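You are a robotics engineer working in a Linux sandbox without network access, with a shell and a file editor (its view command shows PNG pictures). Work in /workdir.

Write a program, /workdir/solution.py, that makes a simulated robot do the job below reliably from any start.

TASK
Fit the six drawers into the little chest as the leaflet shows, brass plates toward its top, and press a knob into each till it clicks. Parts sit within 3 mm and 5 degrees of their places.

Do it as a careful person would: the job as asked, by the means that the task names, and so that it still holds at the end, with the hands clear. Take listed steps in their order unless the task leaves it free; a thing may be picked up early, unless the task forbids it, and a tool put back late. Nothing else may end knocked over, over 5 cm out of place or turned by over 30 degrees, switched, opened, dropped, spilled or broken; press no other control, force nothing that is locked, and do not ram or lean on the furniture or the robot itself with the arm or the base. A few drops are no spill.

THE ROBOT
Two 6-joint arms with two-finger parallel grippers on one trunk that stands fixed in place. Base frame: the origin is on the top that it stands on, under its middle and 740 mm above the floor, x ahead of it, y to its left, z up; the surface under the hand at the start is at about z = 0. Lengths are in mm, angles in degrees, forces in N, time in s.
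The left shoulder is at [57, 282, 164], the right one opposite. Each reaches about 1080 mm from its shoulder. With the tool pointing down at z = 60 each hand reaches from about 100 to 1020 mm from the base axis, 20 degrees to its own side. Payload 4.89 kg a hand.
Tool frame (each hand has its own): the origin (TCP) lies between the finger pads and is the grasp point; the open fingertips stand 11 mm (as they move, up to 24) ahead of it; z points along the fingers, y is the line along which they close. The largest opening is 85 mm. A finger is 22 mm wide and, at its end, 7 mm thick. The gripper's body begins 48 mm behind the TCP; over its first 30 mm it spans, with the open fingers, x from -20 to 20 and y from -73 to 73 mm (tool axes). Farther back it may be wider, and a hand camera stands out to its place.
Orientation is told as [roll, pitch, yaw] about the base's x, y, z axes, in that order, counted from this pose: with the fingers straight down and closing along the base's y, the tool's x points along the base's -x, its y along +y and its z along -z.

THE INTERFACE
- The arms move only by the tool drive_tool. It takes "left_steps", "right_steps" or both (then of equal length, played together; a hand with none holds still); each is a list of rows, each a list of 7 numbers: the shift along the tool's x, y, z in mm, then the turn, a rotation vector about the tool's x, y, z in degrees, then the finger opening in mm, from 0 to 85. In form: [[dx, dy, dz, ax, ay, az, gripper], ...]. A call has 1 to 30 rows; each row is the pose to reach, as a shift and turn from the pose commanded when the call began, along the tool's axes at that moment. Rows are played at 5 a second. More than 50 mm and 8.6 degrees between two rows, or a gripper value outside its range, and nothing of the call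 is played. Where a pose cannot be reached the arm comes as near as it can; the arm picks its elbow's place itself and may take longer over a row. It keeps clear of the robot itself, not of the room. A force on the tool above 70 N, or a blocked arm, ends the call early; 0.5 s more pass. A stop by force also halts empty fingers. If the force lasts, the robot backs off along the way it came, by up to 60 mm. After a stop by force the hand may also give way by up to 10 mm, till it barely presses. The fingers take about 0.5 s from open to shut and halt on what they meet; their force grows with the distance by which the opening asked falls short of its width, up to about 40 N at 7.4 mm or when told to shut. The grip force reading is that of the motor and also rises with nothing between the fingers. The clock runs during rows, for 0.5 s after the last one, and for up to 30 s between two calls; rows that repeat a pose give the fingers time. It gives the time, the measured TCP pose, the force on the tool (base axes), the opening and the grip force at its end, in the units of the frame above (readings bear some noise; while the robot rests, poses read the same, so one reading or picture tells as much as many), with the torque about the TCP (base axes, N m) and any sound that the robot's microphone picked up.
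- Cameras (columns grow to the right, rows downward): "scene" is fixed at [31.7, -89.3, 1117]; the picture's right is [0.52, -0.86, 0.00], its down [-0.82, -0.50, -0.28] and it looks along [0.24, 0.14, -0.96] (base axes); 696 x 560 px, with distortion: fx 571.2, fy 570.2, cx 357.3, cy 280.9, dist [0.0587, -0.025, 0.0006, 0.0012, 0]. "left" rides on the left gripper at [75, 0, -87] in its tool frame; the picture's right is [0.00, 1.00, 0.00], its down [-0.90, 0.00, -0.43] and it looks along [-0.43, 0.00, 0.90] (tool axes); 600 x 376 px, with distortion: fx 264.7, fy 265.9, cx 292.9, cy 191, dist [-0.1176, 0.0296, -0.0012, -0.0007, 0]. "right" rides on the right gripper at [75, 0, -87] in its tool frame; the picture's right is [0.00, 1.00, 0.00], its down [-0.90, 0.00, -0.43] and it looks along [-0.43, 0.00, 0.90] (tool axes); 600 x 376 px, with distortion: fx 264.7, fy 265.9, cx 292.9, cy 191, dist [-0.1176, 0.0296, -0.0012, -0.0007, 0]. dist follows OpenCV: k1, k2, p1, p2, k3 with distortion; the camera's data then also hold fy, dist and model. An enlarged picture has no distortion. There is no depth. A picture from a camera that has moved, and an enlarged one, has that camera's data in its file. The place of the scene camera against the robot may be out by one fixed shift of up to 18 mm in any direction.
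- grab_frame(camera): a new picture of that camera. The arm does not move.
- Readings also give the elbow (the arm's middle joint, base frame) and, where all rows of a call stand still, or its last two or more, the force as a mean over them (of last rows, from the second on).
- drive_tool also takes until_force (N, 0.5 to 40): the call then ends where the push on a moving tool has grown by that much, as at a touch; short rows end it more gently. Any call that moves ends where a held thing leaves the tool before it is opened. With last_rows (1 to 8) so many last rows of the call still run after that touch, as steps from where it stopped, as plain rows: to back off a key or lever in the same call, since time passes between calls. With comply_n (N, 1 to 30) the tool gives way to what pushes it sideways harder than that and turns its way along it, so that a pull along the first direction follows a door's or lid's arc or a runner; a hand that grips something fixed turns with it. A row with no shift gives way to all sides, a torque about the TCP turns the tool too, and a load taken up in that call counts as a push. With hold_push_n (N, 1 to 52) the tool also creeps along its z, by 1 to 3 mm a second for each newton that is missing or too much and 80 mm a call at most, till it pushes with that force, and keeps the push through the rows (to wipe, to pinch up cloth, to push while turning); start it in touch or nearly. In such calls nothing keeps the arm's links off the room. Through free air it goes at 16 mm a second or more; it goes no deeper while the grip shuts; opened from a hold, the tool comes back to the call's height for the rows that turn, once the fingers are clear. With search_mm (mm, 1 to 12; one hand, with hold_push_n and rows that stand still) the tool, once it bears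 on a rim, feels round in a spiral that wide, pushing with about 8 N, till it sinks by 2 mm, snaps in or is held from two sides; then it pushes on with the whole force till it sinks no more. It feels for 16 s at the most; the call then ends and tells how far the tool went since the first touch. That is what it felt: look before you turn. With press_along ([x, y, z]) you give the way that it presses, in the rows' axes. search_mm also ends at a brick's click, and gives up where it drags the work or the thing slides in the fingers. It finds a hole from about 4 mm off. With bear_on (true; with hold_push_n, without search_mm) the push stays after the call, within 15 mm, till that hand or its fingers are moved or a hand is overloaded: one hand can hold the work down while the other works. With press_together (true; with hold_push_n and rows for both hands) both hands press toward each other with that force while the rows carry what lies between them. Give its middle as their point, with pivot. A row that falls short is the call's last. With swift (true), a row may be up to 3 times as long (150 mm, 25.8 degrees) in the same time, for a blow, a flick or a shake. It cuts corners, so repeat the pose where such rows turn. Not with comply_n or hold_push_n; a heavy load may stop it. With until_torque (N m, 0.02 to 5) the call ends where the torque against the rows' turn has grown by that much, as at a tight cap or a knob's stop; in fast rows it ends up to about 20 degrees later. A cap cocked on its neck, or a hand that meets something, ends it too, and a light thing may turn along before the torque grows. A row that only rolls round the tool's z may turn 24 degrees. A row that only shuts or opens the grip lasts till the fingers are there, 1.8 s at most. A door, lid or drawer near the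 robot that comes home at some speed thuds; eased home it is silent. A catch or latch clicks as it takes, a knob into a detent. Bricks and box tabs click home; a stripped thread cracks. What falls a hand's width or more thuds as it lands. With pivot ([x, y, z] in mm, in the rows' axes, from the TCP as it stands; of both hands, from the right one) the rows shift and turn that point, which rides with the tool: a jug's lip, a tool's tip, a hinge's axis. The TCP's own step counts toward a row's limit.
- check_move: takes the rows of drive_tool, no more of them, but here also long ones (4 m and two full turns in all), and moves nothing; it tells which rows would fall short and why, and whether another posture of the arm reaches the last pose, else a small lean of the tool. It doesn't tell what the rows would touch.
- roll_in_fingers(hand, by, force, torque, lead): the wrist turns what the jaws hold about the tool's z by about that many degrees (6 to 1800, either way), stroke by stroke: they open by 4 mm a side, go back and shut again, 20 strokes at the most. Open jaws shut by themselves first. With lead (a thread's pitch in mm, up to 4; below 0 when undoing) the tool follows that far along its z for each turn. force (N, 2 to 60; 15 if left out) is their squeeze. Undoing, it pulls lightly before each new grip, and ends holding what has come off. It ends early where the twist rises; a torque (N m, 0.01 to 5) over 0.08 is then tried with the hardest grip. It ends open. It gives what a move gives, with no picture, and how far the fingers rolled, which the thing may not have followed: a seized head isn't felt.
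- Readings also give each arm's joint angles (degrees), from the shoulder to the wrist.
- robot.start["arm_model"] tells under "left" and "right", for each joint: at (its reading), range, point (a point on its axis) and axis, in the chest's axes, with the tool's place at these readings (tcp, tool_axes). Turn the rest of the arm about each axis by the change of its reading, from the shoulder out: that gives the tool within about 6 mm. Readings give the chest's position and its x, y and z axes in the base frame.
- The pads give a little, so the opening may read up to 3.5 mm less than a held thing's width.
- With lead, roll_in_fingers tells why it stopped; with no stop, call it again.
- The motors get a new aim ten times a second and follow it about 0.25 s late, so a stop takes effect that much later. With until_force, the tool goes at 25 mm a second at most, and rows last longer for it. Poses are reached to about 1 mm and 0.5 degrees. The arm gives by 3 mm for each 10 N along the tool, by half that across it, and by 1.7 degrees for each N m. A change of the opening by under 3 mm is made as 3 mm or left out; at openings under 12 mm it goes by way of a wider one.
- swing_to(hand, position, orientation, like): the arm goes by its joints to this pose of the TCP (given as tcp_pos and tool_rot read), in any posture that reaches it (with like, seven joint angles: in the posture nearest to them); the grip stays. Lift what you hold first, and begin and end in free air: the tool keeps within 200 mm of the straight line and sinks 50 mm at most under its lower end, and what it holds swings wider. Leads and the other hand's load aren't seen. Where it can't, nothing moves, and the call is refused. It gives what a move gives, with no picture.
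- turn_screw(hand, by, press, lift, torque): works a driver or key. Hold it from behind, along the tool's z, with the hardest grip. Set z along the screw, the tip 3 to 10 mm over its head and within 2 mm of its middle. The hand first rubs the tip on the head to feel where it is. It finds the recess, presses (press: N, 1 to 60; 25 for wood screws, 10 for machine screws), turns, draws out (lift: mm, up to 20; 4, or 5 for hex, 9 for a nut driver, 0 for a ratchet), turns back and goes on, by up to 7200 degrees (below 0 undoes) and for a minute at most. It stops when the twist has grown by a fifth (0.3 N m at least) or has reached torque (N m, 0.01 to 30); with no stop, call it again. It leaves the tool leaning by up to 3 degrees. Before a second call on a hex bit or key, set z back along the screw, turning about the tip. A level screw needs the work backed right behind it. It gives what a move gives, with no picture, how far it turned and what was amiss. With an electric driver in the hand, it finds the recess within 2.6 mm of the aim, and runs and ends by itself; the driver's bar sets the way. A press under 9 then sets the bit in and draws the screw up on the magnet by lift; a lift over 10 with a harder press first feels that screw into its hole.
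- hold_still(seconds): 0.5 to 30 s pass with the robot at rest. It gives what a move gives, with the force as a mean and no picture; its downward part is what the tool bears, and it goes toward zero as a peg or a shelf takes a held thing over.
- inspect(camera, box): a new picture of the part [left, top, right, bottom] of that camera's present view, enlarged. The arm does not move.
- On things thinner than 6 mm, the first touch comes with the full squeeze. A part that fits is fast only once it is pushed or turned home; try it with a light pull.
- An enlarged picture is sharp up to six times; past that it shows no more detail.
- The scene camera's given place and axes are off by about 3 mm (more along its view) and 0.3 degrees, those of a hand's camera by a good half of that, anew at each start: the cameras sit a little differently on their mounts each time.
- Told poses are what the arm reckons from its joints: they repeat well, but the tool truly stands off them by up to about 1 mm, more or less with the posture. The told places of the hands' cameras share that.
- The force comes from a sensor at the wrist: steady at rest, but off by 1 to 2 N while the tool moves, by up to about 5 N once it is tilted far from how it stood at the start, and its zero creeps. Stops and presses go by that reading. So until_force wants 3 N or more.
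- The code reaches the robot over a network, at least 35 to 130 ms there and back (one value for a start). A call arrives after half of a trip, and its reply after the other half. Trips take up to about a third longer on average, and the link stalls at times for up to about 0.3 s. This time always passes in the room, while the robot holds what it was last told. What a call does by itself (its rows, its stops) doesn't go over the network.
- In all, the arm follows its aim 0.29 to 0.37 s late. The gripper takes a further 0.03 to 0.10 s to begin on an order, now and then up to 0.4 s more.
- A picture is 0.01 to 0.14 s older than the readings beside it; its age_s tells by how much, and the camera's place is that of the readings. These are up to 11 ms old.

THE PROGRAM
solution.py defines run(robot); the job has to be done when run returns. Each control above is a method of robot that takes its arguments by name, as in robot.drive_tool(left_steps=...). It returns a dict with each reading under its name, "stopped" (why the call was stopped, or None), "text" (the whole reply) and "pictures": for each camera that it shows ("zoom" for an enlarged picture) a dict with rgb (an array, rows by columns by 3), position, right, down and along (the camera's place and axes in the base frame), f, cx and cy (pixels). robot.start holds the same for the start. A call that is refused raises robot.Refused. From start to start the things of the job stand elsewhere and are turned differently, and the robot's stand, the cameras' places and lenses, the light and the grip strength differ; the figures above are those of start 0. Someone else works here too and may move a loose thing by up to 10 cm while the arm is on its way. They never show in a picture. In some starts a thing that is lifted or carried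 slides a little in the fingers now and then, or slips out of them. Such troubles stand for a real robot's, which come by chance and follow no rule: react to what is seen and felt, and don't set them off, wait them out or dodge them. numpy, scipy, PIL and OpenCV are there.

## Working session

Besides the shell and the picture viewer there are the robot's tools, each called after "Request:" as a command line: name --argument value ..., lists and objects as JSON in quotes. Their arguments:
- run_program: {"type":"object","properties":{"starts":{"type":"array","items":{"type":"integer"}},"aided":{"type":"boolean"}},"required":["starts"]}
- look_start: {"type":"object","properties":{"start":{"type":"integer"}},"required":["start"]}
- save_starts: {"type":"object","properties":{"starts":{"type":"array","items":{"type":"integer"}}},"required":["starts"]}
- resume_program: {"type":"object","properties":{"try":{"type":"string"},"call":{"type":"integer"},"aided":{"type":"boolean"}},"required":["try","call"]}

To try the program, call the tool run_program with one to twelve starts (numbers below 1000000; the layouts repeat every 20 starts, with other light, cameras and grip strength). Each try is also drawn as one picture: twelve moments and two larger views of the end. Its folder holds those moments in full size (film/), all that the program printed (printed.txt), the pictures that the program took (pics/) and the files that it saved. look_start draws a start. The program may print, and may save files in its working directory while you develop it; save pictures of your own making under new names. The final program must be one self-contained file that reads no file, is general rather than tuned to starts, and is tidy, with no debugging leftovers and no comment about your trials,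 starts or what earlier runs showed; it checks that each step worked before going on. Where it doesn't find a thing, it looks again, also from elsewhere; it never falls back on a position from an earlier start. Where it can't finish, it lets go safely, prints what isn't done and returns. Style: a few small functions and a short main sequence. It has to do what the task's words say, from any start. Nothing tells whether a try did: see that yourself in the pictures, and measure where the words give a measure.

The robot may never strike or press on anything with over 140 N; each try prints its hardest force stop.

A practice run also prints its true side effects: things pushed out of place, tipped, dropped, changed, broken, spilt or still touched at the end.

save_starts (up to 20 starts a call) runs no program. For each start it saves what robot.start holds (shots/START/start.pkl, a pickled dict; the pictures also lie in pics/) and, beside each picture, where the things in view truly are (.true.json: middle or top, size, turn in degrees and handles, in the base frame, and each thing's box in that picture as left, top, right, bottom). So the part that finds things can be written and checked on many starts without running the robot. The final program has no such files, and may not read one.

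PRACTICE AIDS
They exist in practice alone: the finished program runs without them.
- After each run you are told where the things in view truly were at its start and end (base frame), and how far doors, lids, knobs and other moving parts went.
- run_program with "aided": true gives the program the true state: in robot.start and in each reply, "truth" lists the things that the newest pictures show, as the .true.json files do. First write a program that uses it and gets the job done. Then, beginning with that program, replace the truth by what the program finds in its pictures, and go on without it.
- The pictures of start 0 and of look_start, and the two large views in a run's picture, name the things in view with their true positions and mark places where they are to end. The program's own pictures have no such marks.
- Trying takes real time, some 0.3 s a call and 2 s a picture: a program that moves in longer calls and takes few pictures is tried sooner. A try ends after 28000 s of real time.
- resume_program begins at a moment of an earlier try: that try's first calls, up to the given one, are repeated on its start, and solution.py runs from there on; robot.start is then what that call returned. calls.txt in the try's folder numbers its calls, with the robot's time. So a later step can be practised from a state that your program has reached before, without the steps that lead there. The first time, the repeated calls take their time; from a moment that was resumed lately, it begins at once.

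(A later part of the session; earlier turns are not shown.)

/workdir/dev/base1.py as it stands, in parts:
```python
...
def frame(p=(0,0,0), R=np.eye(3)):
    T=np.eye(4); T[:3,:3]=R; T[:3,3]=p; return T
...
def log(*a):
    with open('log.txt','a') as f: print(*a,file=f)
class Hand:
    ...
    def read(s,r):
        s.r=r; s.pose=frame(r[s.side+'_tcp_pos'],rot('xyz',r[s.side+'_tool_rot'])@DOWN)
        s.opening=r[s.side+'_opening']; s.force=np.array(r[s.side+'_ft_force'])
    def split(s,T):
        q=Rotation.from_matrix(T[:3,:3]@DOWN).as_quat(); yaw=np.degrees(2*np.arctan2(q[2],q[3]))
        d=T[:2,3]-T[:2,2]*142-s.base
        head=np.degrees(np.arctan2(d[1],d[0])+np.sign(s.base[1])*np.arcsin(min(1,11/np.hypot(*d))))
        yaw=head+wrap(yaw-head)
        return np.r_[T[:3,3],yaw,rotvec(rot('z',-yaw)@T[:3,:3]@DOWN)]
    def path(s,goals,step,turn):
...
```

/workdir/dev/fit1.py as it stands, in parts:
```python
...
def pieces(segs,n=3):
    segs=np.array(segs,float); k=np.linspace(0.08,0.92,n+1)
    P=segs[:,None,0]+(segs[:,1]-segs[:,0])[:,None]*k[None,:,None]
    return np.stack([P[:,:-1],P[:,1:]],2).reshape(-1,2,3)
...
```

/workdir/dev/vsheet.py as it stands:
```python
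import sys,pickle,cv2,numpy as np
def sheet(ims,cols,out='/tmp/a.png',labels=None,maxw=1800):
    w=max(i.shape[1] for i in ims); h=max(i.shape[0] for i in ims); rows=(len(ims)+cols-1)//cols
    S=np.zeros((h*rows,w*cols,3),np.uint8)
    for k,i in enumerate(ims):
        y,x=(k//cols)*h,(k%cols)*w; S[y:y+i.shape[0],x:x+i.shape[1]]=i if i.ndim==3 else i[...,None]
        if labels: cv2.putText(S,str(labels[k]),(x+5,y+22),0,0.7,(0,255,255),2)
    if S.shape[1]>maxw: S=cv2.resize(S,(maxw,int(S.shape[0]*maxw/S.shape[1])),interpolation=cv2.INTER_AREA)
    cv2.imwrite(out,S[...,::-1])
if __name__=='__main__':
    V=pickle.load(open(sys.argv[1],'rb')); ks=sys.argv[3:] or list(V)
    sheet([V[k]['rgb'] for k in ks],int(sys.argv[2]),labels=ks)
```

View /tmp/a.png

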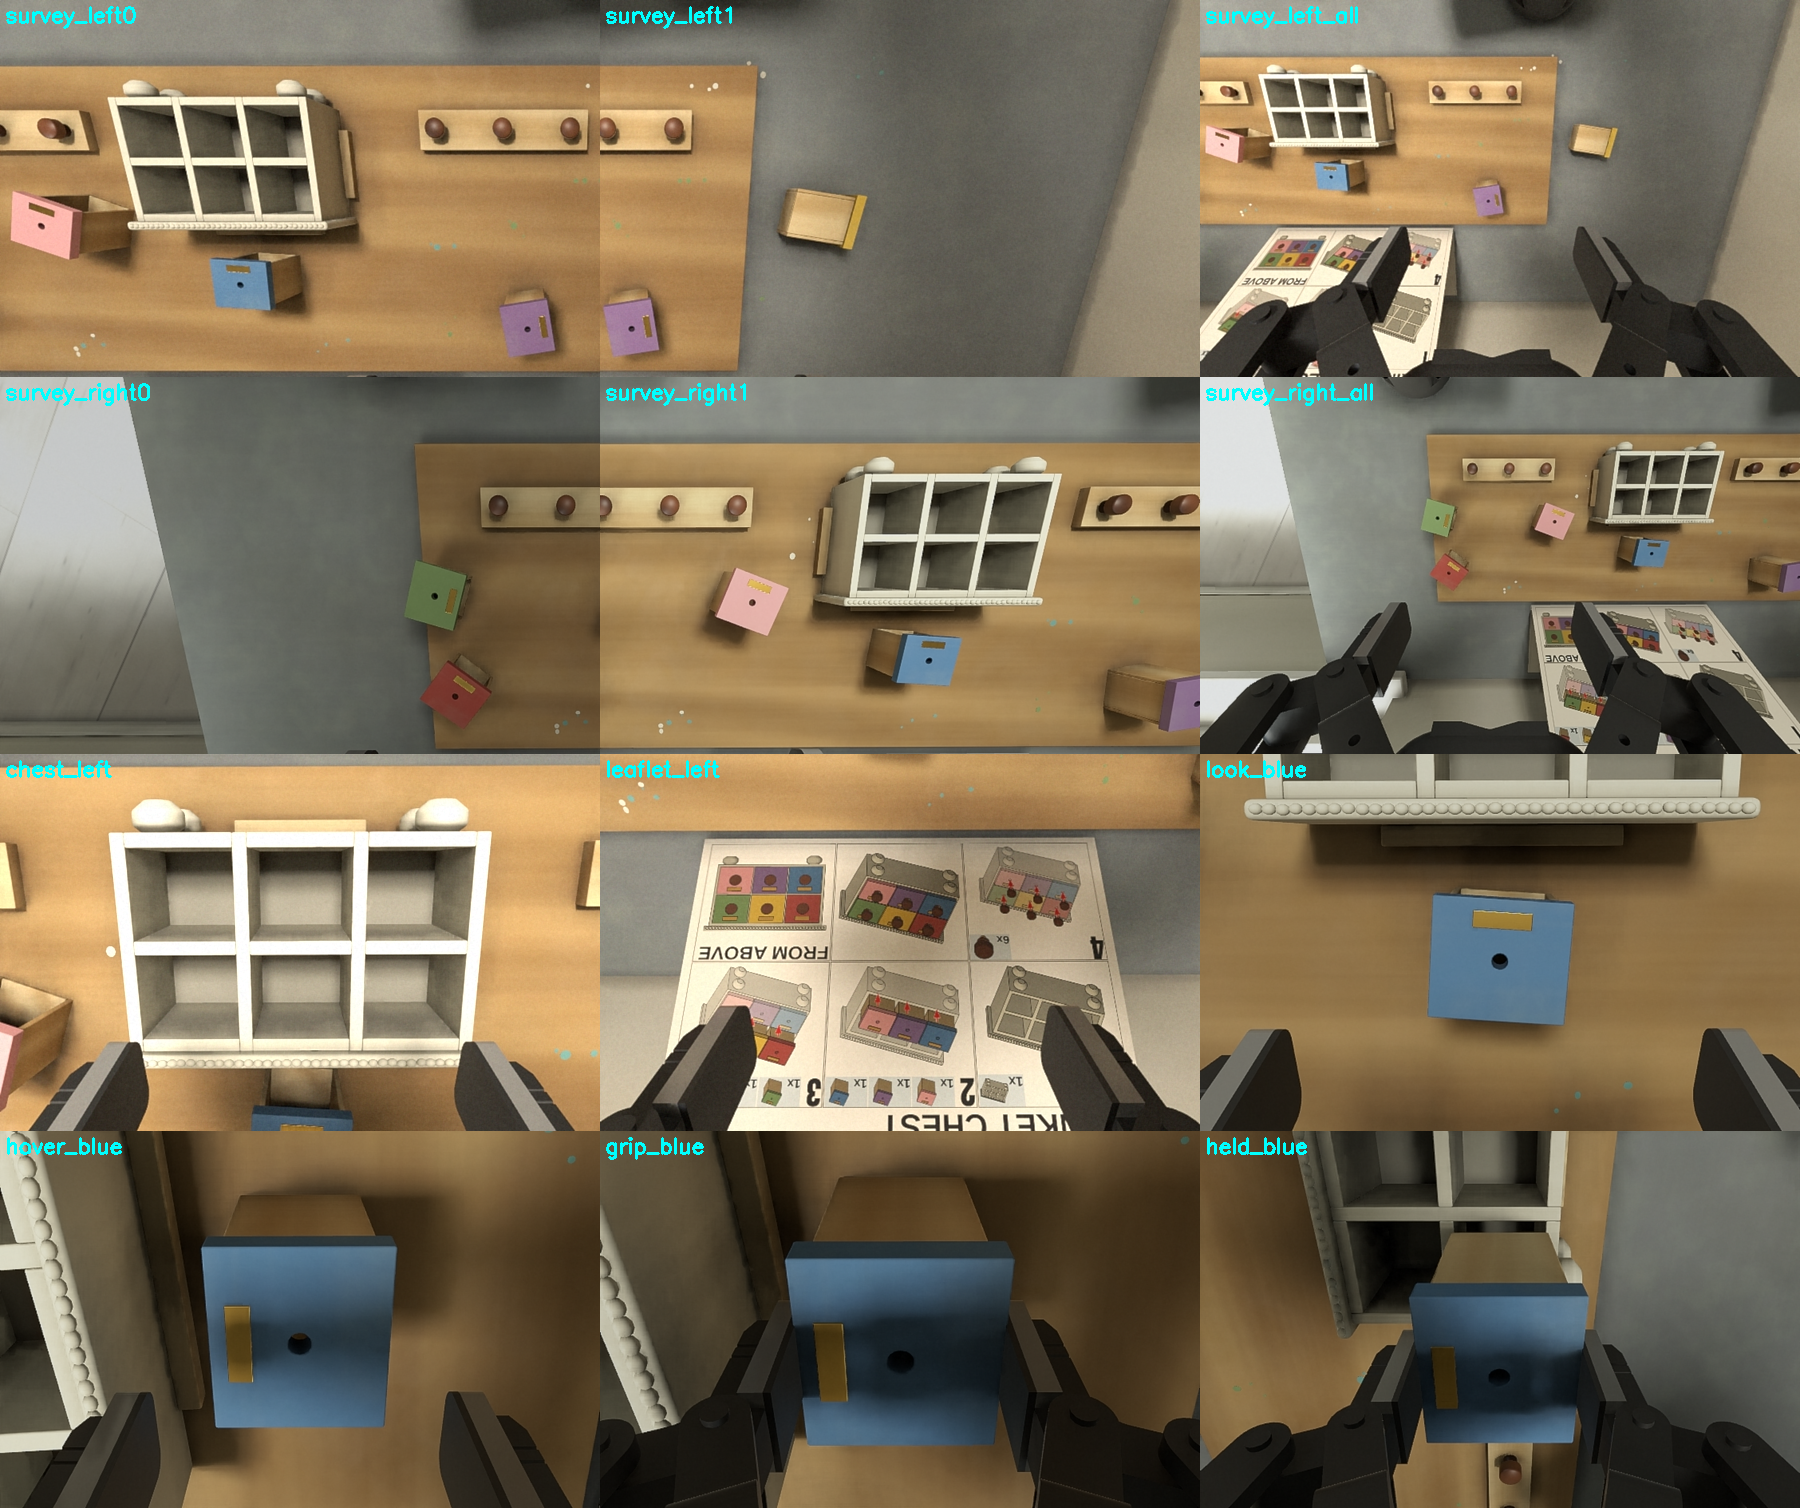

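View /workdir/start0/pics/000_scene.png

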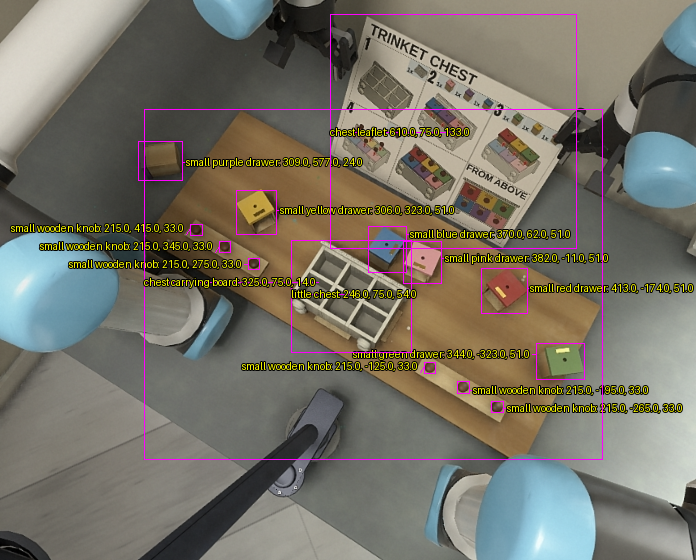

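```bash
cd /workdir; python3 - <<'E'
import pickle,sys
sys.path.insert(0,'dev')
from vsheet import sheet
L=lambda s: pickle.load(open(f'runs/009_start{s}/data.pkl','rb'))
A,B,C,D=L(21),L(57),L(40),L(32)
ks=[(A,'knob0'),(A,'kgrip0'),(A,'kheld0'),(A,'kseated0'),(A,'kheld5'),(A,'kseated5'),(B,'kheld2'),(B,'kheld4'),(B,'kdropped3'),(C,'kheld3'),(C,'final'),(C,'held_yellow'),(C,'held_green'),(C,'lying0_purple'),(D,'dropped_red')]
sheet([v[k]['rgb'] for v,k in ks],3,labels=[k for v,k in ks])
E
```

```text
(no output)
```

View /tmp/a.png

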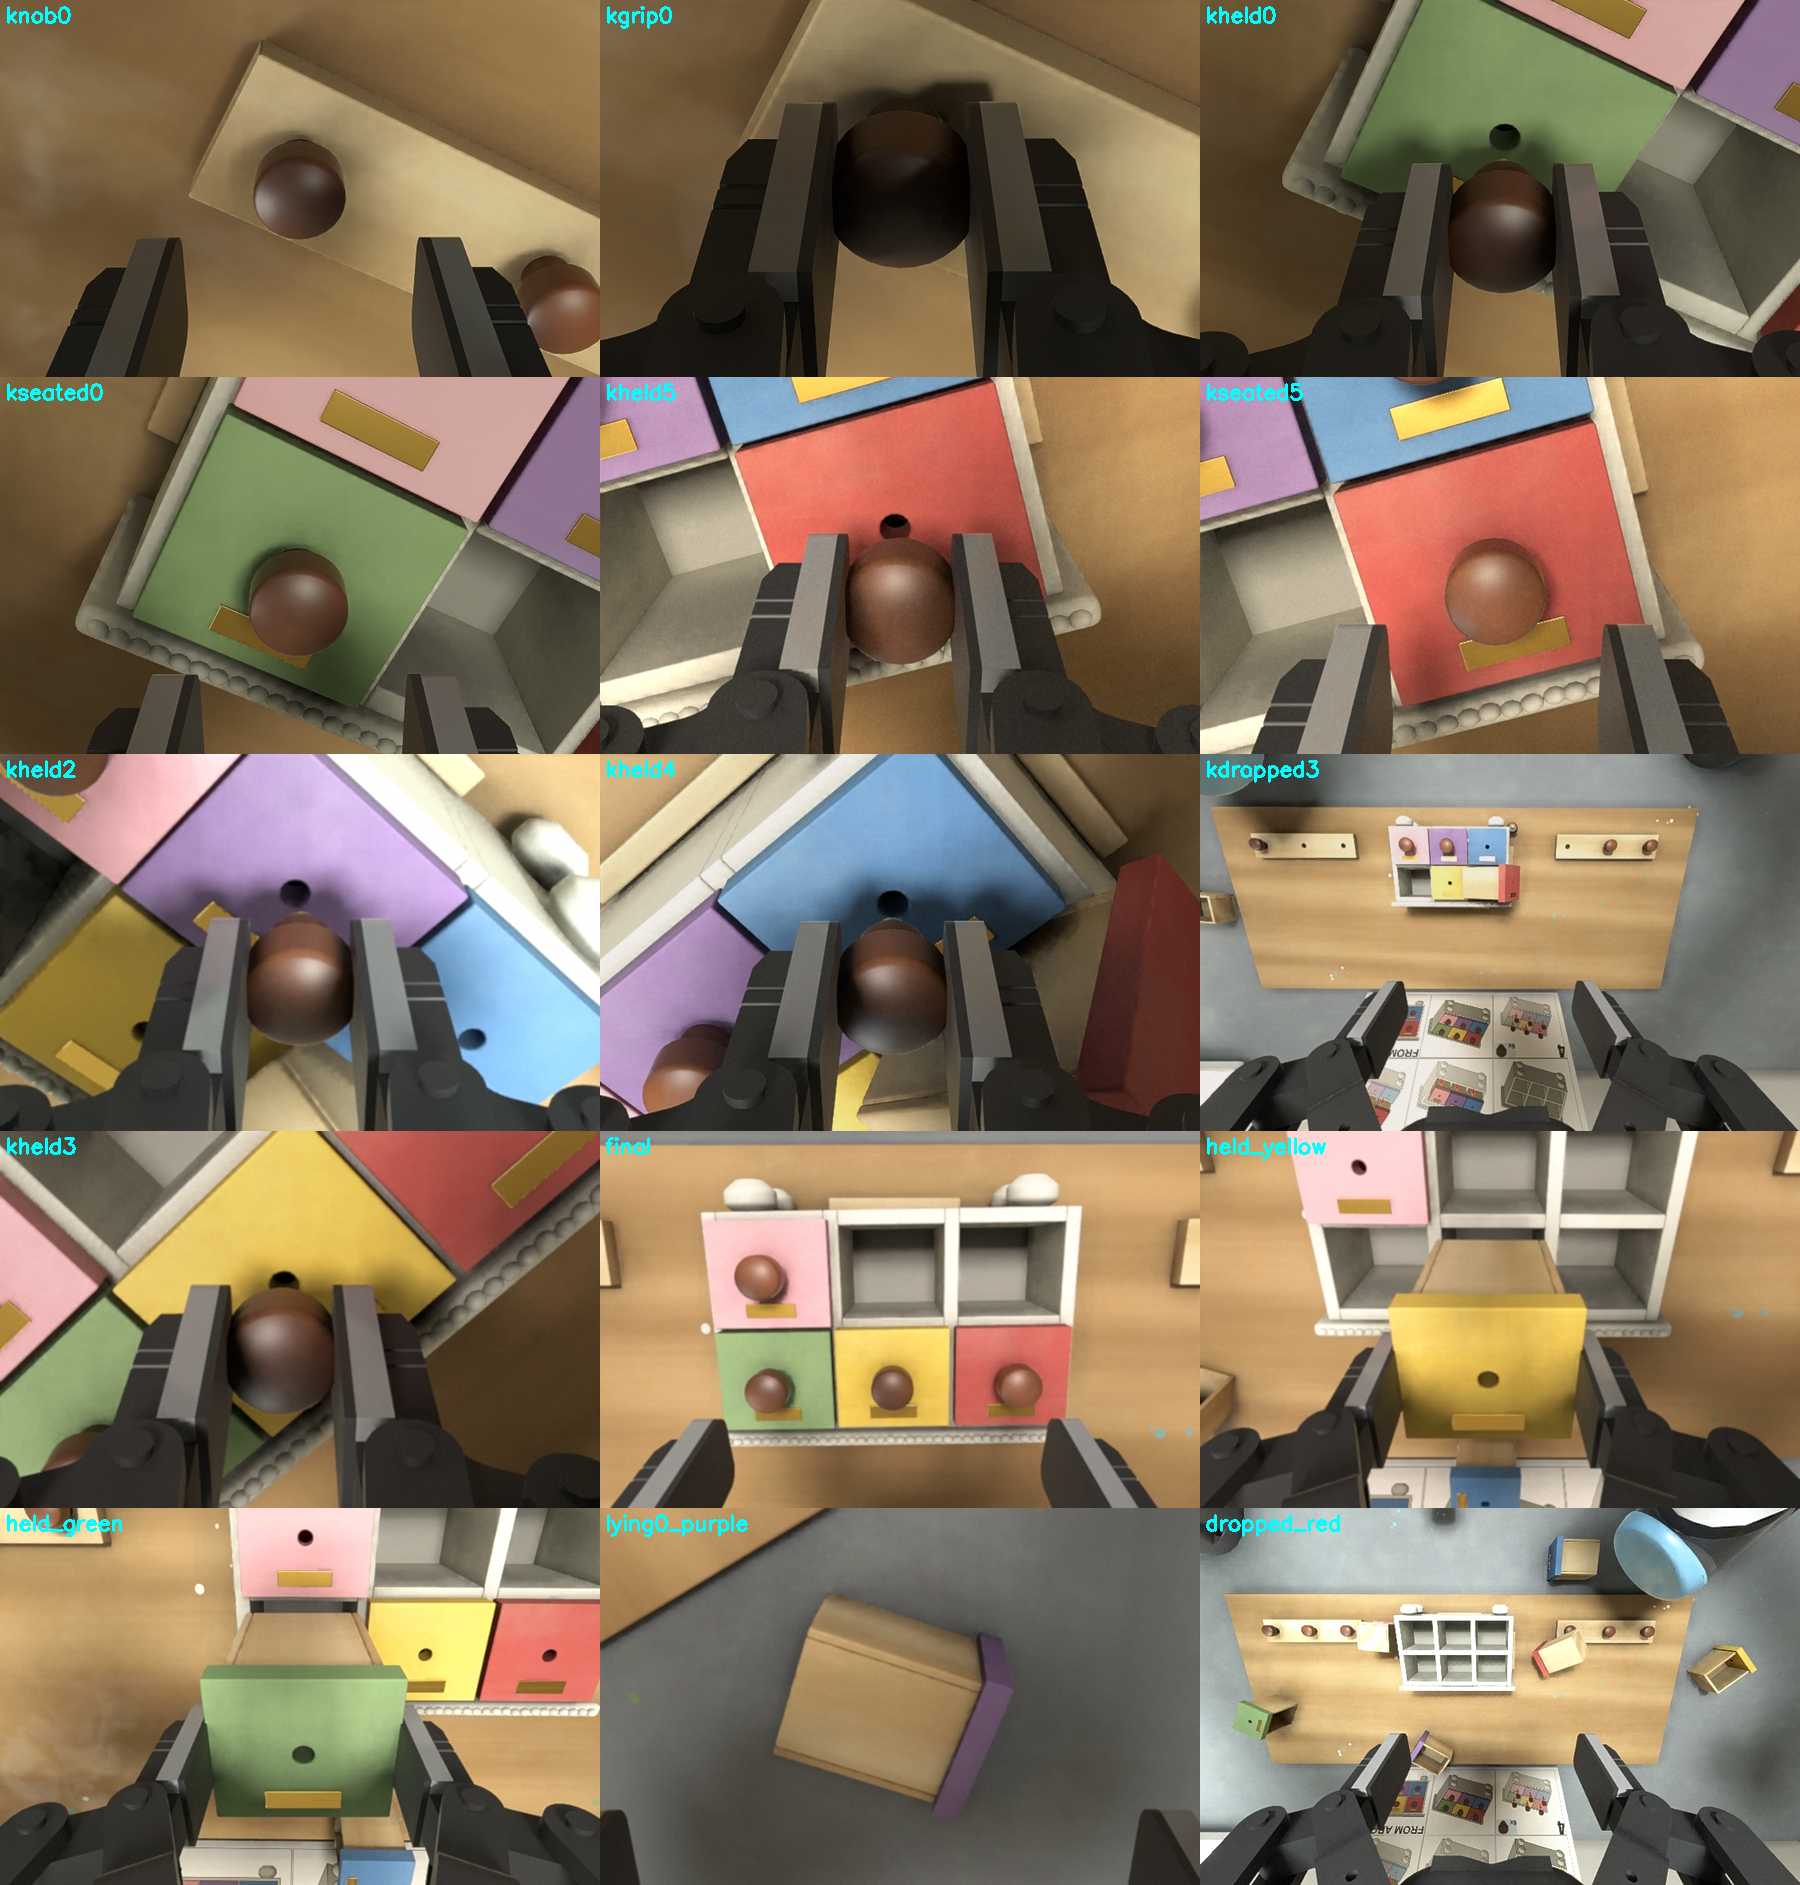

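```bash
cd /workdir; python3 - <<'E'
import pickle,numpy as np
for s in (0,5):
    S=pickle.load(open(f'shots/{s}/start.pkl','rb'))
    for side in('left','right'):
        m=S['arm_model'][side]; print(side,{k:np.round(v,2).tolist() if k!='x' else v for k,v in m.items()})
    print(S['chest position'])
    break
for s in range(20):
    S=pickle.load(open(f'shots/{s}/start.pkl','rb')); print(s,S['chest position'],S['arm_model']['left']['point'][0],S['left_tcp_pos'],S['right_tcp_pos'],S['left_tool_rot'])
E
ls runs/008_start2 runs/008_start2/film; grep -h -B1 -A1 "left the\|DROP" runs/009_*/log.txt | cut -c1-330 | head -30
```

```text
runs/008_start2:
calls.txt
data.pkl
film
film.png
log.txt
pics
printed.txt
solution.py

runs/008_start2/film:
00_0s.png
01_19s.png
02_43s.png
03_61s.png
04_77s.png
05_95s.png
06_119s.png
07_143s.png
08_172s.png
09_212s.png
10_268s.png
11_315s.png
r [ 439.  -255.   187.5] -> [ 439.  -254.9  187.6] [0.0, -0.1, 68.9] F [-0.6 -0.4 -1.8] o 56.8 27.7 t 127.9 
r [326.2  84.5 179.5] -> [326.1  85.1 178.3] [-0.4, 0.0, -0.2] F [-0.5 -0.2 -0.4] o 0.0 22.3 t 131.3 ['stopped in row 11 (right hand): the held thing left the tool; the commanded pose is now the measured one']
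r [326.1  85.1 178.3] -> [326.8  85.2 178.2] [-0.2, 0.3, -0.3] F [-0.3 -0.2 -0.6] o 85.3 0.1 t 132.9 
r [326.5  85.2 380. ] -> [325.3  85.3 379.6] [0.2, 9.6, 0.2] F [-1.1  0.2 -0.2] o 85.3 0.1 t 134.8 
DROP [{'name': 'small red drawer', 'centre': [300.0, 206.0, 59.0], 'size': [57.0, 51.0, 72.0], 'yaw': 120.0, 'tilt': 125, 'foot_top_z': [15.0, 103.0]}]
r [326.1  85.2 379.9] -> [325.6  85.2 379.7] [0.1, 9.8, 0.1] F [-0.6 -0.1 -0.2] o 85.3 0.1 t 136.0 
--
l [380.   37.9 380. ] -> [380.1  37.7 378.8] [0.0, 9.9, 0.3] F [ 0.5 -0.3 -0.8] o 85.2 0.1 t 235.8 ['stops so far: 1, the hardest at 70 N']
KDROP [{'name': 'small wooden knob', 'centre': [236.0, 74.0, 29.0], 'size': [20.0, 20.0, 28.0], 'yaw': 30.0, 'tilt': 180, 'foot_top_z': [15.0, 44.0]}, {'name': 'small wooden knob', 'centre': [265.0, 244.0, 33.0], 'size': [20.0, 20.0, 28.0], 'yaw': -90.0, 'tilt': 0, 'foot_top_z': [19.0, 48.0]}, {'name': 'small wooden knob', 'cent
l [380.   37.8 379.6] -> [380.   37.7 378.6] [0.1, 9.9, 0.2] F [ 0.5 -0.3 -0.9] o 85.2 0.1 t 236.7 ['stops so far: 1, the hardest at 70 N']Traceback (most recent call last):
  File "<stdin>", line 5, in <module>
    return _wrapfunc(a, 'round', decimals=decimals, out=out)
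    return _wrapit(obj, method, *args, **kwds)
    result = getattr(arr, method)(*args, **kwds)
numpy._core._exceptions._UFuncOutputCastingError: Cannot cast ufunc 'multiply' output from dtype('float64') to dtype('bool') with casting rule 'same_kind'
```

```bash
cd /workdir; python3 - <<'E'
import pickle,numpy as np
S=pickle.load(open(f'shots/0/start.pkl','rb'))
print(S['arm_model'])
for s in range(20):
    S=pickle.load(open(f'shots/{s}/start.pkl','rb')); print(s,S['chest position'],S['arm_model']['left']['point'][0],S['left_tcp_pos'],S['right_tcp_pos'],S['left_tool_rot'])
E
python3 - <<'E'
import cv2,sys
sys.path.insert(0,'/workdir/dev')
from vsheet import sheet
import glob
fs=sorted(glob.glob('/workdir/runs/008_start2/film/*'))
sheet([cv2.imread(fs[i])[...,::-1] for i in (3,6,9,10)],2)
E
```

```text
{'left': {'at': [1.11, -8.33, 0.0, 96.68, 88.31, 90.0, 1.13], 'range': [[-170.0, 170.0], [-95.0, 112.0], [0.0, 0.0], [2.0, 164.0], [-66.0, 273.0], [-170.0, 170.0], [-175.0, 175.0]], 'point': [[60.0, 420.0, 0.0], [57.3, 282.0, 0.0], [57.3, 282.0, 0.0], [-1.7, 414.2, 420.6], [390.1, 406.6, 431.8], [387.6, 279.6, 431.8], [487.5, 277.7, 331.8]], 'axis': [[0.0, 0.0, -1.0], [0.0195, 0.9998, 0.0], [0.0, 0.0, 0.0], [0.0195, 0.9998, 0.0], [-0.0195, -0.9998, 0.0], [0.9998, -0.0195, -0.0007], [0.0007, -0.0001, 1.0]], 'slides': [False, False, False, False, False, False, False], 'tcp': [487.4, 277.7, 189.7], 'tool_axes': [[-1.0, -0.0003, 0.0007], [-0.0003, 1.0, 0.0001], [-0.0007, 0.0001, -1.0]]}, 'right': {'at': [12.56, 2.98, 0.0, 85.01, 87.96, 89.98, 12.55], 'range': [[-170.0, 170.0], [-95.0, 112.0], [0.0, 0.0], [2.0, 164.0], [-66.0, 273.0], [-170.0, 170.0], [-175.0, 175.0]], 'point': [[60.0, -420.0, 0.0], [30.0, -285.3, 0.0], [30.0, -285.3, 0.0], [80.1, -408.4, 424.5], [462.4, -323.1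, 438.2], [434.8, -199.2, 438.2], [532.3, -177.4, 338.1]], 'axis': [[0.0, 0.0, 1.0], [-0.2175, 0.9761, 0.0], [0.0, 0.0, 0.0], [-0.2175, 0.9761, 0.0], [0.2175, -0.9761, 0.0], [-0.9761, -0.2175, 0.0007], [-0.0007, 0.0002, -1.0]], 'slides': [False, False, False, False, False, False, False], 'tcp': [532.2, -177.4, 196.1], 'tool_axes': [[-1.0, -0.0002, 0.0007], [-0.0002, 1.0, 0.0002], [-0.0007, 0.0002, -1.0]]}}
0 [0.2, -0.1, 164.1] [60.0, 420.0, 0.0] [487.3, 277.7, 353.8] [532.0, -177.5, 360.0] [0.0, 0.0, 0.0]
1 [0.1, -0.1, 163.9] [60.0, 420.0, 0.0] [572.7, 185.7, 363.6] [537.9, -331.1, 317.6] [0.0, 0.0, 0.0]
2 [-0.2, 0.0, 163.9] [60.0, 420.0, 0.0] [512.3, 383.9, 367.3] [550.4, -107.6, 312.1] [0.0, -0.2, 0.1]
3 [-0.0, 0.2, 163.9] [60.0, 420.0, 0.0] [339.5, 862.3, 353.3] [555.4, -76.5, 296.5] [0.1, 0.0, 0.1]
4 [0.1, -0.1, 164.1] [60.0, 420.0, 0.0] [540.1, 154.0, 377.3] [584.6, -370.1, 385.8] [0.1, -0.1, -0.2]
5 [0.0, -0.1, 164.0] [60.0, 420.0, 0.0] [541.2, 146.8, 331.6] [583.9, -302.4, 387.3] [0.0, 0.0, 0.0]
6 [-0.1, 0.1, 164.0] [60.0, 420.0, 0.0] [252.3, 745.2, 349.9] [556.7, -67.3, 349.5] [0.0, 0.0, 0.0]
7 [-0.0, 0.0, 163.9] [60.0, 420.0, 0.0] [606.9, 446.5, 320.2] [464.7, -95.7, 357.1] [0.0, -0.2, 0.0]
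8 [0.1, 0.2, 164.0] [60.0, 420.0, 0.0] [605.0, 205.2, 338.4] [535.8, -286.4, 315.0] [0.1, 0.0, 0.0]
9 [-0.0, 0.2, 164.2] [60.0, 420.0, 0.0] [533.2, 174.4, 350.6] [549.6, -348.0, 335.5] [-0.1, 0.0, 0.0]
10 [0.2, 0.1, 164.0] [60.0, 420.0, 0.0] [556.5, 70.8, 352.5] [624.8, -432.4, 288.9] [0.1, 0.0, 0.0]
11 [-0.0, 0.2, 164.0] [60.0, 420.0, 0.0] [601.8, 257.7, 328.1] [603.0, -231.2, 353.8] [0.0, 0.0, 0.0]
12 [-0.1, -0.0, 163.9] [60.0, 420.0, 0.0] [537.6, 160.2, 350.2] [573.6, -266.5, 357.8] [-0.1, -0.1, -0.1]
13 [0.1, 0.1, 163.9] [60.0, 420.0, 0.0] [467.4, 310.3, 370.1] [466.7, -86.3, 346.8] [0.0, 0.0, 0.0]
14 [0.0, -0.0, 164.0] [60.0, 420.0, 0.0] [548.3, 117.2, 300.6] [620.2, -356.9, 326.7] [0.0, -0.1, 0.0]
15 [0.1, 0.2, 164.1] [60.0, 420.0, 0.0] [557.2, 250.9, 319.3] [494.7, -263.8, 384.9] [0.0, 0.0, -0.1]
16 [0.1, 0.0, 164.1] [60.0, 420.0, 0.0] [472.2, 48.8, 388.8] [523.1, -459.5, 345.0] [0.0, 0.0, 0.0]
17 [-0.0, 0.0, 163.9] [60.0, 420.0, 0.0] [540.1, 152.3, 344.2] [601.1, -307.7, 296.2] [0.0, 0.0, 0.0]
18 [-0.1, -0.0, 164.2] [60.0, 420.0, 0.0] [601.5, 141.1, 283.8] [579.1, -348.1, 375.6] [0.0, 0.0, 0.0]
19 [-0.1, 0.0, 163.9] [60.0, 420.0, 0.0] [550.6, 364.3, 310.2] [580.4, -135.0, 323.0] [0.0, 0.0, 0.0]
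```

View /tmp/a.png

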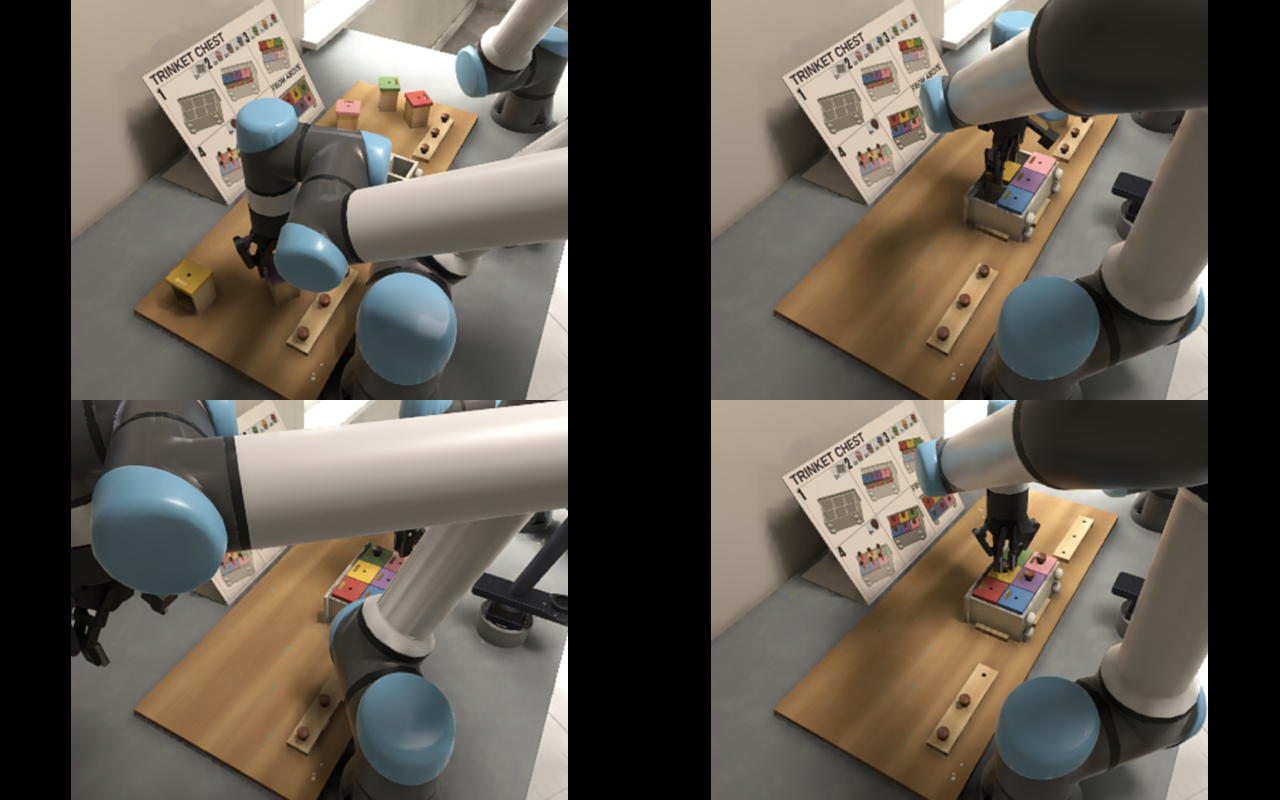

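```bash
cd /workdir; python3 - <<'E'
import pickle,numpy as np
for s in (0,3,6,10,16):
    S=pickle.load(open(f'shots/{s}/start.pkl','rb'))
    for side,b in(('left',(60,420)),('right',(60,-420))):
        d=np.array(S[side+'_tcp_pos'][:2])-b; J=S[side+'_joint angles']
        print(s,side,'bearing',np.degrees(np.arctan2(d[1],d[0])).round(1),'r',np.hypot(*d).round(),'J',J,'elbow',S[side+'_elbow'])
E
grep -n "joint" runs/006_start0/printed.txt runs/005_start0/printed.txt runs/004_start0/printed.txt| head -5 | cut -c1-300; ls runs/00[4-7]*; sed -n 1,12p runs/008_start2/calls.txt | cut -c1-200
```

```text
0 left bearing -18.4 r 450.0 J [1.1, -8.3, 0.0, 96.7, 88.3, 90.0, 1.1] elbow [-2.0, 413.9, 585.1]
0 right bearing 27.2 r 531.0 J [12.6, 3.0, 0.0, 85.0, 88.0, 90.0, 12.5] elbow [80.0, -408.0, 587.9]
3 left bearing 57.7 r 523.0 J [-72.6, 1.8, 0.0, 87.2, 89.1, 90.0, -72.5] elbow [70.9, 431.0, 588.9]
3 right bearing 34.7 r 603.0 J [21.9, 13.3, 0.0, 82.4, 95.8, 89.9, 21.9] elbow [147.9, -377.2, 578.0]
6 left bearing 59.4 r 378.0 J [-80.2, -19.0, 0.0, 105.2, 86.2, 90.0, -80.2] elbow [43.1, 282.9, 566.1]
6 right bearing 35.4 r 609.0 J [22.6, 14.0, 0.0, 73.8, 87.8, 90.0, 22.6] elbow [152.0, -374.1, 576.0]
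10 left bearing -35.1 r 607.0 J [22.4, 13.7, 0.0, 73.7, 87.4, 90.0, 22.4] elbow [150.0, 374.9, 577.0]
10 right bearing -1.3 r 565.0 J [-15.0, 8.2, 0.0, 89.7, 97.9, 90.0, -15.0] elbow [120.0, -429.0, 585.2]
16 left bearing -42.0 r 555.0 J [28.0, 6.6, 0.0, 76.9, 83.5, 90.0, 28.0] elbow [100.0, 391.1, 585.9]
16 right bearing -4.9 r 465.0 J [-21.6, -6.4, 0.0, 96.3, 89.9, 90.0, -21.6] elbow [19.2, -396.1, 586.0]
runs/005_start0/printed.txt:8:right hand would fall short: row 3, 4 (row 3: joint 6 at its end (1 is at the shoulder); short by 5.0 mm and 107.0 degrees; another posture of the arm reaches the last pose)
runs/005_start0/printed.txt:15:right hand would fall short: row 3, 4 (row 3: joint 6 at its end (1 is at the shoulder); short by 1.0 mm and 107.0 degrees; another posture of the arm reaches the last pose)
runs/004_start0:
calls.txt
film
film.png
pics
printed.txt
solution.py

runs/005_start0:
calls.txt
film
film.png
geo.pkl
pics
printed.txt
solution.py

runs/006_start0:
calls.txt
film
film.png
geo.pkl
pics
printed.txt
solution.py

runs/006_start20:
calls.txt
film
film.png
geo.pkl
pics
printed.txt
solution.py

runs/006_start40:
calls.txt
film
film.png
geo.pkl
pics
printed.txt
solution.py

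runs/007_start2:
calls.txt
data.pkl
film
film.png
log.txt
pics
printed.txt
solution.py
1 0.9 s drive_tool
2 2.3 s drive_tool
3 3.2 s drive_tool
4 5.1 s drive_tool
5 5.1 s inspect
6 5.2 s inspect
7 5.3 s inspect
8 5.3 s inspect
9 5.4 s inspect
10 5.5 s inspect
11 6.4 s drive_tool
12 8.0 s drive_tool
```

```bash
cd /workdir; python3 - <<'E'
import cv2,sys,json,numpy as np
sys.path.insert(0,'/workdir/dev')
from vsheet import sheet
ims=[cv2.imread(f'runs/003_start0/pics/0{k}_zoom.png')[...,::-1] for k in('03','07','32','35')]
ims=[(255*(i/255)**0.7).astype(np.uint8) for i in ims]
sheet(ims,2)
for k in('03','07','32','35'): print({a:b for a,b in json.load(open(f'runs/003_start0/pics/0{k}_zoom.json')).items() if a in('position','along','f','cx','cy')})
E
```

```text
{'position': [52.8, -125.2, 170.3], 'along': [0.7698, 0.0012, -0.6384], 'f': 1596.2, 'cx': 302.1, 'cy': 194.1}
{'position': [213.5, -125.4, 206.3], 'along': [0.0095, 0.0017, -0.9999], 'f': 1460.1, 'cx': 304.8, 'cy': 193.6}
{'position': [400.0, 178.5, 217.3], 'along': [0.0039, -0.9851, -0.1716], 'f': 1432.9, 'cx': 304.7, 'cy': 174.5}
{'position': [400.0, 178.7, 217.2], 'along': [0.0047, -0.9852, -0.1709], 'f': 1432.9, 'cx': 304.7, 'cy': 174.5}
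```

View /tmp/a.png

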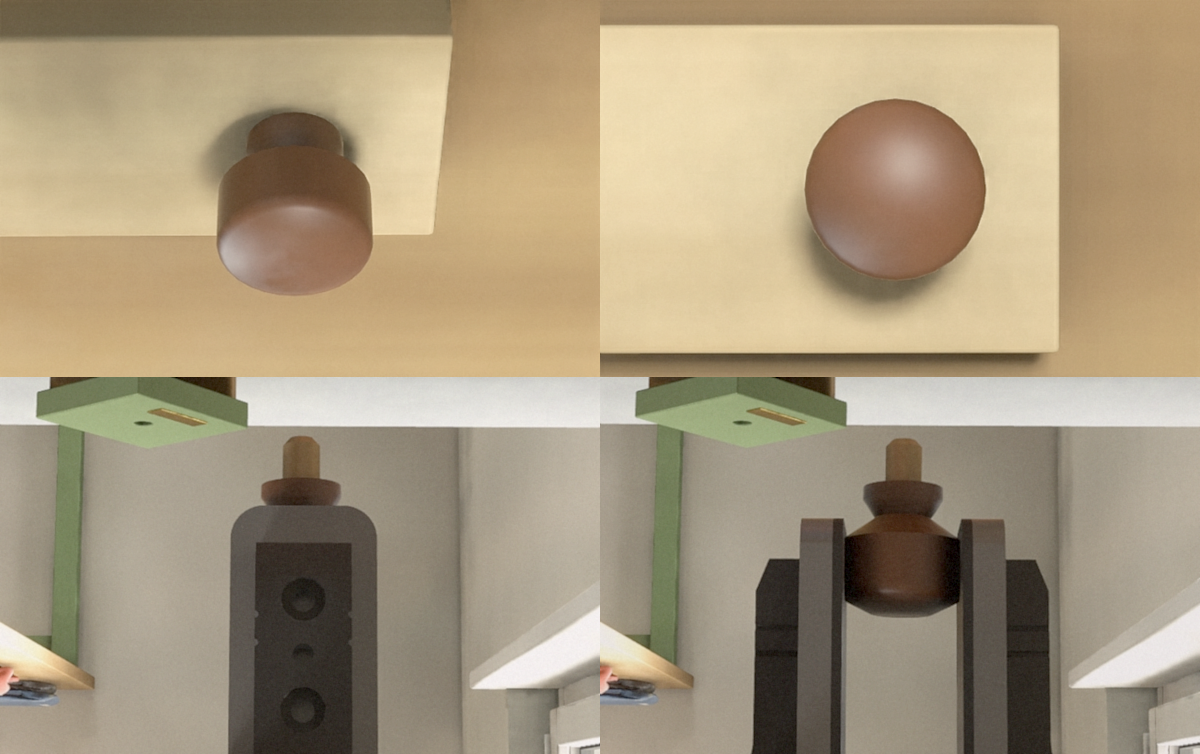

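```bash
mkdir -p /workdir/dev && cd /workdir && cat > dev/t_like.py <<'E'
import pickle,sys,numpy as np,cv2
sys.path.insert(0,'dev')
from vsheet import sheet
L=lambda s: pickle.load(open(f'runs/009_start{s}/data.pkl','rb'))
def tints(rgb):
    l=np.log(cv2.GaussianBlur(rgb.astype(np.float32),(0,0),0.8)+3)
    return l[...,[0,2]]-l[...,1:2]
WOOD=np.array([0.24,-0.35])
def cast(rgbs):
    t=np.concatenate([tints(r).reshape(-1,2) for r in rgbs]); m=np.array([0.24,-0.42])
    for r in(0.2,0.12,0.1): m=np.median(t[np.linalg.norm(t-m,axis=1)<r],0)
    return m-WOOD
if __name__=='__main__':
  for s in(21,32,57,40,43,66):
    V=L(s)
    for side in('left','right'):
        c=cast([V[f'survey_{side}{k}']['rgb'] for k in(0,1)])
        p=V['chest_'+side]; t=tints(p['rgb']); y=p['rgb'].astype(float).mean(2); m=(np.linalg.norm(t-c,axis=2)<0.2)&(y>90)&(y<215)
        p2=V['survey_'+side+('1' if side=='left' else '0')]; t2=tints(p2['rgb']); m2=(np.linalg.norm(t2-c,axis=2)<0.2)
        print(s,side,'cast',c.round(2),'chest',(np.median(t[m],0)-c).round(2),'table',(np.median(t2[m2],0)-c).round(2))
E
python3 dev/t_like.py; cat dev/cols.py | head -40
```

```text
21 left cast [ 0.02 -0.09] chest [ 0.04 -0.07] table [ 0.01 -0.01]
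21 right cast [-0.02 -0.09] chest [ 0.04 -0.04] table [-0.    0.01]
32 left cast [-0.   -0.04] chest [ 0.06 -0.07] table [ 0.02 -0.01]
32 right cast [-0.07 -0.  ] chest [ 0.07 -0.09] table [ 0.01 -0.01]
57 left cast [-0.03 -0.03] chest [ 0.05 -0.07] table [ 0.01 -0.01]
57 right cast [-0.07 -0.  ] chest [ 0.05 -0.08] table [0.01 0.  ]
40 left cast [ 0.   -0.05] chest [ 0.04 -0.05] table [0.01 0.  ]
40 right cast [-0.02 -0.05] chest [ 0.05 -0.07] table [0.01 0.01]
43 left cast [-0.04 -0.01] chest [ 0.05 -0.07] table [0.01 0.  ]
43 right cast [-0.09  0.01] chest [ 0.06 -0.09] table [0.01 0.  ]
66 left cast [ 0.08 -0.14] chest [ 0.03 -0.06] table [0.   0.01]
66 right cast [ 0.01 -0.08] chest [ 0.05 -0.07] table [-0.    0.02]
from meas import *
import glob
np.set_printoptions(suppress=True,precision=2,linewidth=200)
def samp(p,P):
    u=proj(p,cam(p),P); ok=(u>2).all(1)&(u[:,0]<597)&(u[:,1]<374)
    if ok.mean()<0.9: return None
    u=u[ok].astype(int); return np.median(p['rgb'][u[:,1],u[:,0]].astype(float),0)
rows=[]
for f in sorted(glob.glob('runs/00[89]*/data.pkl')):
    V=pickle.load(open(f,'rb')); st=f.split('start')[1].split('/')[0]
    K=np.array([t['centre'] for k in V if k.startswith('survey') for t in V[k]['truth'] if 'knob' in t['name']]); C=np.array([K[0,0]+34.5,(K[:,1].max()+K[:,1].min())/2,86])
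    for k,p in V.items():
        if not k.startswith(('survey','look','hover','chest','knob')): continue
        for t in p['truth']:
            if 'drawer' in t['name'] and t['tilt']==0 and (k.startswith('survey') or t['name'].split()[1] in k):
                P=apply(frame(np.array(t['centre'])+[0,0,36],rot('z',t['yaw']+90)),[(x,y,0) for x in(-16,-8,0,7) for y in(-18,-10,10,18)])
                c=samp(p,P)
                if c is not None: rows.append((st,p['side'],k,t['name'].split()[1],c))
            if 'knob' in t['name'] and t['centre'][2]<40 and k.startswith(('survey','knob')) and not k.endswith('all') and abs(t['centre'][1]-p['position'][1])<(150 if k[0]=='s' else 35):
                for nm,P in (('knob',[(x,y,12) for x in(-5,0,5) for y in(-5,0,5)]),('rack',[(x,y,-6) for x in(-13,-11,11,13) for y in(-16,16)])):
                    c=samp(p,np.array(t['centre'])+P)
                    if c is not None: rows.append((st,p['side'],k,nm,c))
        if k.startswith(('survey','chest')) and not k.endswith('all'):
            c=samp(p,C+[(0,y,0) for y in range(-80,80,5)])
            if c is not None: rows.append((st,p['side'],k,'rim',c))
            for y0 in(-330,-150,150,330):
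                c=samp(p,C+[(x,y0+y,-71) for x in range(20,220,10) for y in range(-60,60,10)])
                if c is not None: rows.append((st,p['side'],k,'board',c))
            for y0 in(-520,520):
                c=samp(p,C+[(x,y0+y,-86) for x in range(20,220,10) for y in range(-60,60,10)])
                if c is not None: rows.append((st,p['side'],k,'table',c))
pickle.dump(rows,open('/tmp/cols.pkl','wb'))
def ch(c): return np.array([np.log(c[0]/c[1]),np.log(c[2]/c[1])])
COL=dict(red=(255,0,0),yellow=(200,200,0),green=(0,160,0),blue=(0,0,255),purple=(140,0,200),pink=(255,130,200),knob=(90,30,10),rack=(0,200,200),rim=(0,0,0),board=(255,140,0),table=(130,130,130))
ims=[]
for mode in('raw','rim','board'):
    im=np.full((600,600,3),255,np.uint8)
    for g in np.arange(-1.5,1.6,0.25):
        cv2.line(im,(int(250+g*250),0),(int(250+g*250),600),(225,)*3); cv2.line(im,(0,int(230-g*250)),(600,int(230-g*250)),(225,)*3)
    acc={}
```

```bash
cd /workdir && cat > dev/p1.py <<'E'
"""Fit six drawers into the little chest as its leaflet shows and press a knob into each.

Lengths are in mm and angles in degrees; poses are 4x4 matrices in the base frame.
"""
from dataclasses import dataclass
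from functools import cached_property
from itertools import permutations, product

import cv2
import numpy as np
from numpy.linalg import inv, norm
from scipy.ndimage import gaussian_filter1d
from scipy.optimize import least_squares
from scipy.spatial.transform import Rotation


# ---------------------------------------------------------------- poses

def shift(x=0, y=0, z=0):
    pose = np.eye(4)
    pose[:3, 3] = x, y, z
    return pose


def turn(x=0, y=0, z=0):
    """The pose of a rotation vector."""
    pose = np.eye(4)
    pose[:3, :3] = cv2.Rodrigues(np.radians([x, y, z], dtype=float))[0]
    return pose


def step(six):
    return shift(*six[:3]) @ turn(*six[3:])


def six_of(pose):
    return np.r_[pose[:3, 3], Rotation.from_matrix(pose[:3, :3]).as_rotvec(degrees=True)]


def carry(pose, points):
    return np.asarray(points, float) @ pose[:3, :3].T + pose[:3, 3]


def placed_at(pose, point):
    return shift(*(point - pose[:3, 3])) @ pose


def bearing(vector):
    return np.degrees(np.arctan2(vector[1], vector[0]))


def tilt(pose):
    return np.degrees(np.arccos(np.clip(pose[2, 2], -1, 1)))


def wrap(angle):
    return (angle + 180) % 360 - 180


DOWN = np.diag([-1.0, 1, -1, 1])


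def tool(point, yaw=0, lean=0):
    """A tool pose; a positive lean raises the camera's side."""
    return shift(*point) @ turn(z=yaw) @ turn(y=lean) @ DOWN


# ---------------------------------------------------------------- the kit

def block(xs, ys, zs):
    return np.array(list(product(xs, ys, zs)), float)


def lathe(*rings):
    """Points on circles (height, radius) about the z axis."""
    angles = np.radians(np.arange(0, 360, 12))
    return np.array([(r * np.cos(a), r * np.sin(a), z) for z, r in rings for a in angles])


@dataclass(eq=False)
class Shape:
    """A part as convex pieces. Its z axis points out of the chest, its x axis to the chest's top."""
    painted: list       # pieces in the part's colour
    marks: list         # other colours on its front
    bare: list          # plain wood behind the painted pieces
    middle: float       # z of the middle of the paint
    size: float         # how far the paint reaches from there
    yaws: tuple         # turns about z that look different

    @cached_property
    def points(self):
        return np.concatenate(self.painted + self.bare)


HOLE = lathe((0, 3.45))
BRASS = block((13.5, 20.5), (-12, 12), [0.5])
DRAWER = Shape(
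    painted=[block((-25.5, 25.5), (-28.5, 28.5), (-10, 0))],
    marks=[HOLE, BRASS],
    bare=[block([-22], (-25, 25), (-72, -10)), block((-22, 22), [-25], (-72, -10)),
          block((-22, 22), [25], (-72, -10)), block((-22, 22), (-25, 25), [-72])],
    middle=-5, size=39, yaws=tuple(range(0, 360, 15)))
KNOB = Shape(
    painted=[lathe((-8.3, 4.7), (-4.4, 10), (3.8, 10), (5.5, 8), (6.7, 3.5)),
             lathe((-14, 6.85), (-11.8, 6.85), (-8.3, 4.7))],
    marks=[], bare=[lathe((-21.7, 2), (-20.5, 3), (-14, 3))],
    middle=-1.5, size=14, yaws=(0,))

# The chest's frame lies in the middle of its rim; the board and the racks are fixed to it.
RIM_Z, BOARD_Z = 86, 15
CELL = block((-23.25, 23.25), (-26.25, 26.25), [0])
CELLS = [shift(x, y) for x in (-26.75, 26.75) for y in (0, 59.5, -59.5)]

# Colours as (ln red/green, ln blue/green), with grey at zero.
PAINTS = dict(blue=(-0.30, 0.27), purple=(0.24, 0.32), pink=(0.29, 0.04),
              red=(0.74, -0.08), yellow=(0.19, -0.80), green=(-0.14, -0.35))
TINTS = dict(PAINTS, knob=(0.38, -0.19), wood=(0.24, -0.35))
E
cat > dev/p2.py <<'E'


# ---------------------------------------------------------------- pictures

def tints_of(rgb):
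    levels = np.log(cv2.GaussianBlur(rgb, (0, 0), 0.8) + 3)
    return levels[..., [0, 2]] - levels[..., 1:2]


def colour_cast(views):
    """A camera's cast, from the wooden board that fills much of these views."""
    tints = np.concatenate([tints_of(view.rgb).reshape(-1, 2) for view in views])
    wood = np.array(TINTS['wood'])
    for radius in (0.25, 0.15, 0.1, 0.1):
        wood = np.median(tints[norm(tints - wood, axis=1) < radius], axis=0)
    return wood - TINTS['wood']
E
cat > dev/t_like2.py <<'E'
import pickle,sys
sys.path.insert(0,'dev')
from vsheet import sheet
exec(open('dev/p1.py').read()+open('dev/p2.py').read())
from t_like import cast,L
def post(rgb,c,names):
    t=tints_of(rgb.astype(np.float32))-c
    cost={}
    for n in names:
        v=np.array(TINTS[n]); l=norm(v); a=t@v/l**2; x=t@[-v[1],v[0]]/l
        cost[n]=(x/(0.045+0.04*l))**2+((a-1)/0.3)**2
    cost['grey']=(norm(t-[0.02,-0.03],axis=2)/0.07)**2
    cost['other']=np.full(t.shape[:2],12.)
    E={n:np.exp(-0.5*d) for n,d in cost.items()}; S=sum(E.values())
    return {n:e/S for n,e in E.items()}
COL=dict(red=(255,0,0),yellow=(255,255,0),green=(0,200,0),blue=(0,0,255),purple=(140,0,200),pink=(255,150,220),knob=(0,255,255),wood=(110,80,40),grey=(90,90,90),other=(0,0,0))
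ks=[a.split(':') for a in sys.argv[1:]]; ims=[]
for s,k in ks:
    V=L(int(s)); p=V[k]; c=cast([V[f'survey_{p["side"]}{k}']['rgb'] for k in(0,1)])
    P=post(p['rgb'],c,TINTS); ims+=[p['rgb'],sum(P[n][...,None]*np.array(COL[n]) for n in P).astype(np.uint8)]
sheet(ims,4,labels=[x for k in ks for x in(':'.join(k),'')])
E
python3 dev/t_like2.py 32:survey_left0 32:survey_right1 66:survey_left0 43:survey_right1 57:leaflet_left 21:knob0 21:kheld5 57:kheld4 40:final 40:held_yellow 32:dropped_red 66:hover_yellow
```

```text
(no output)
```

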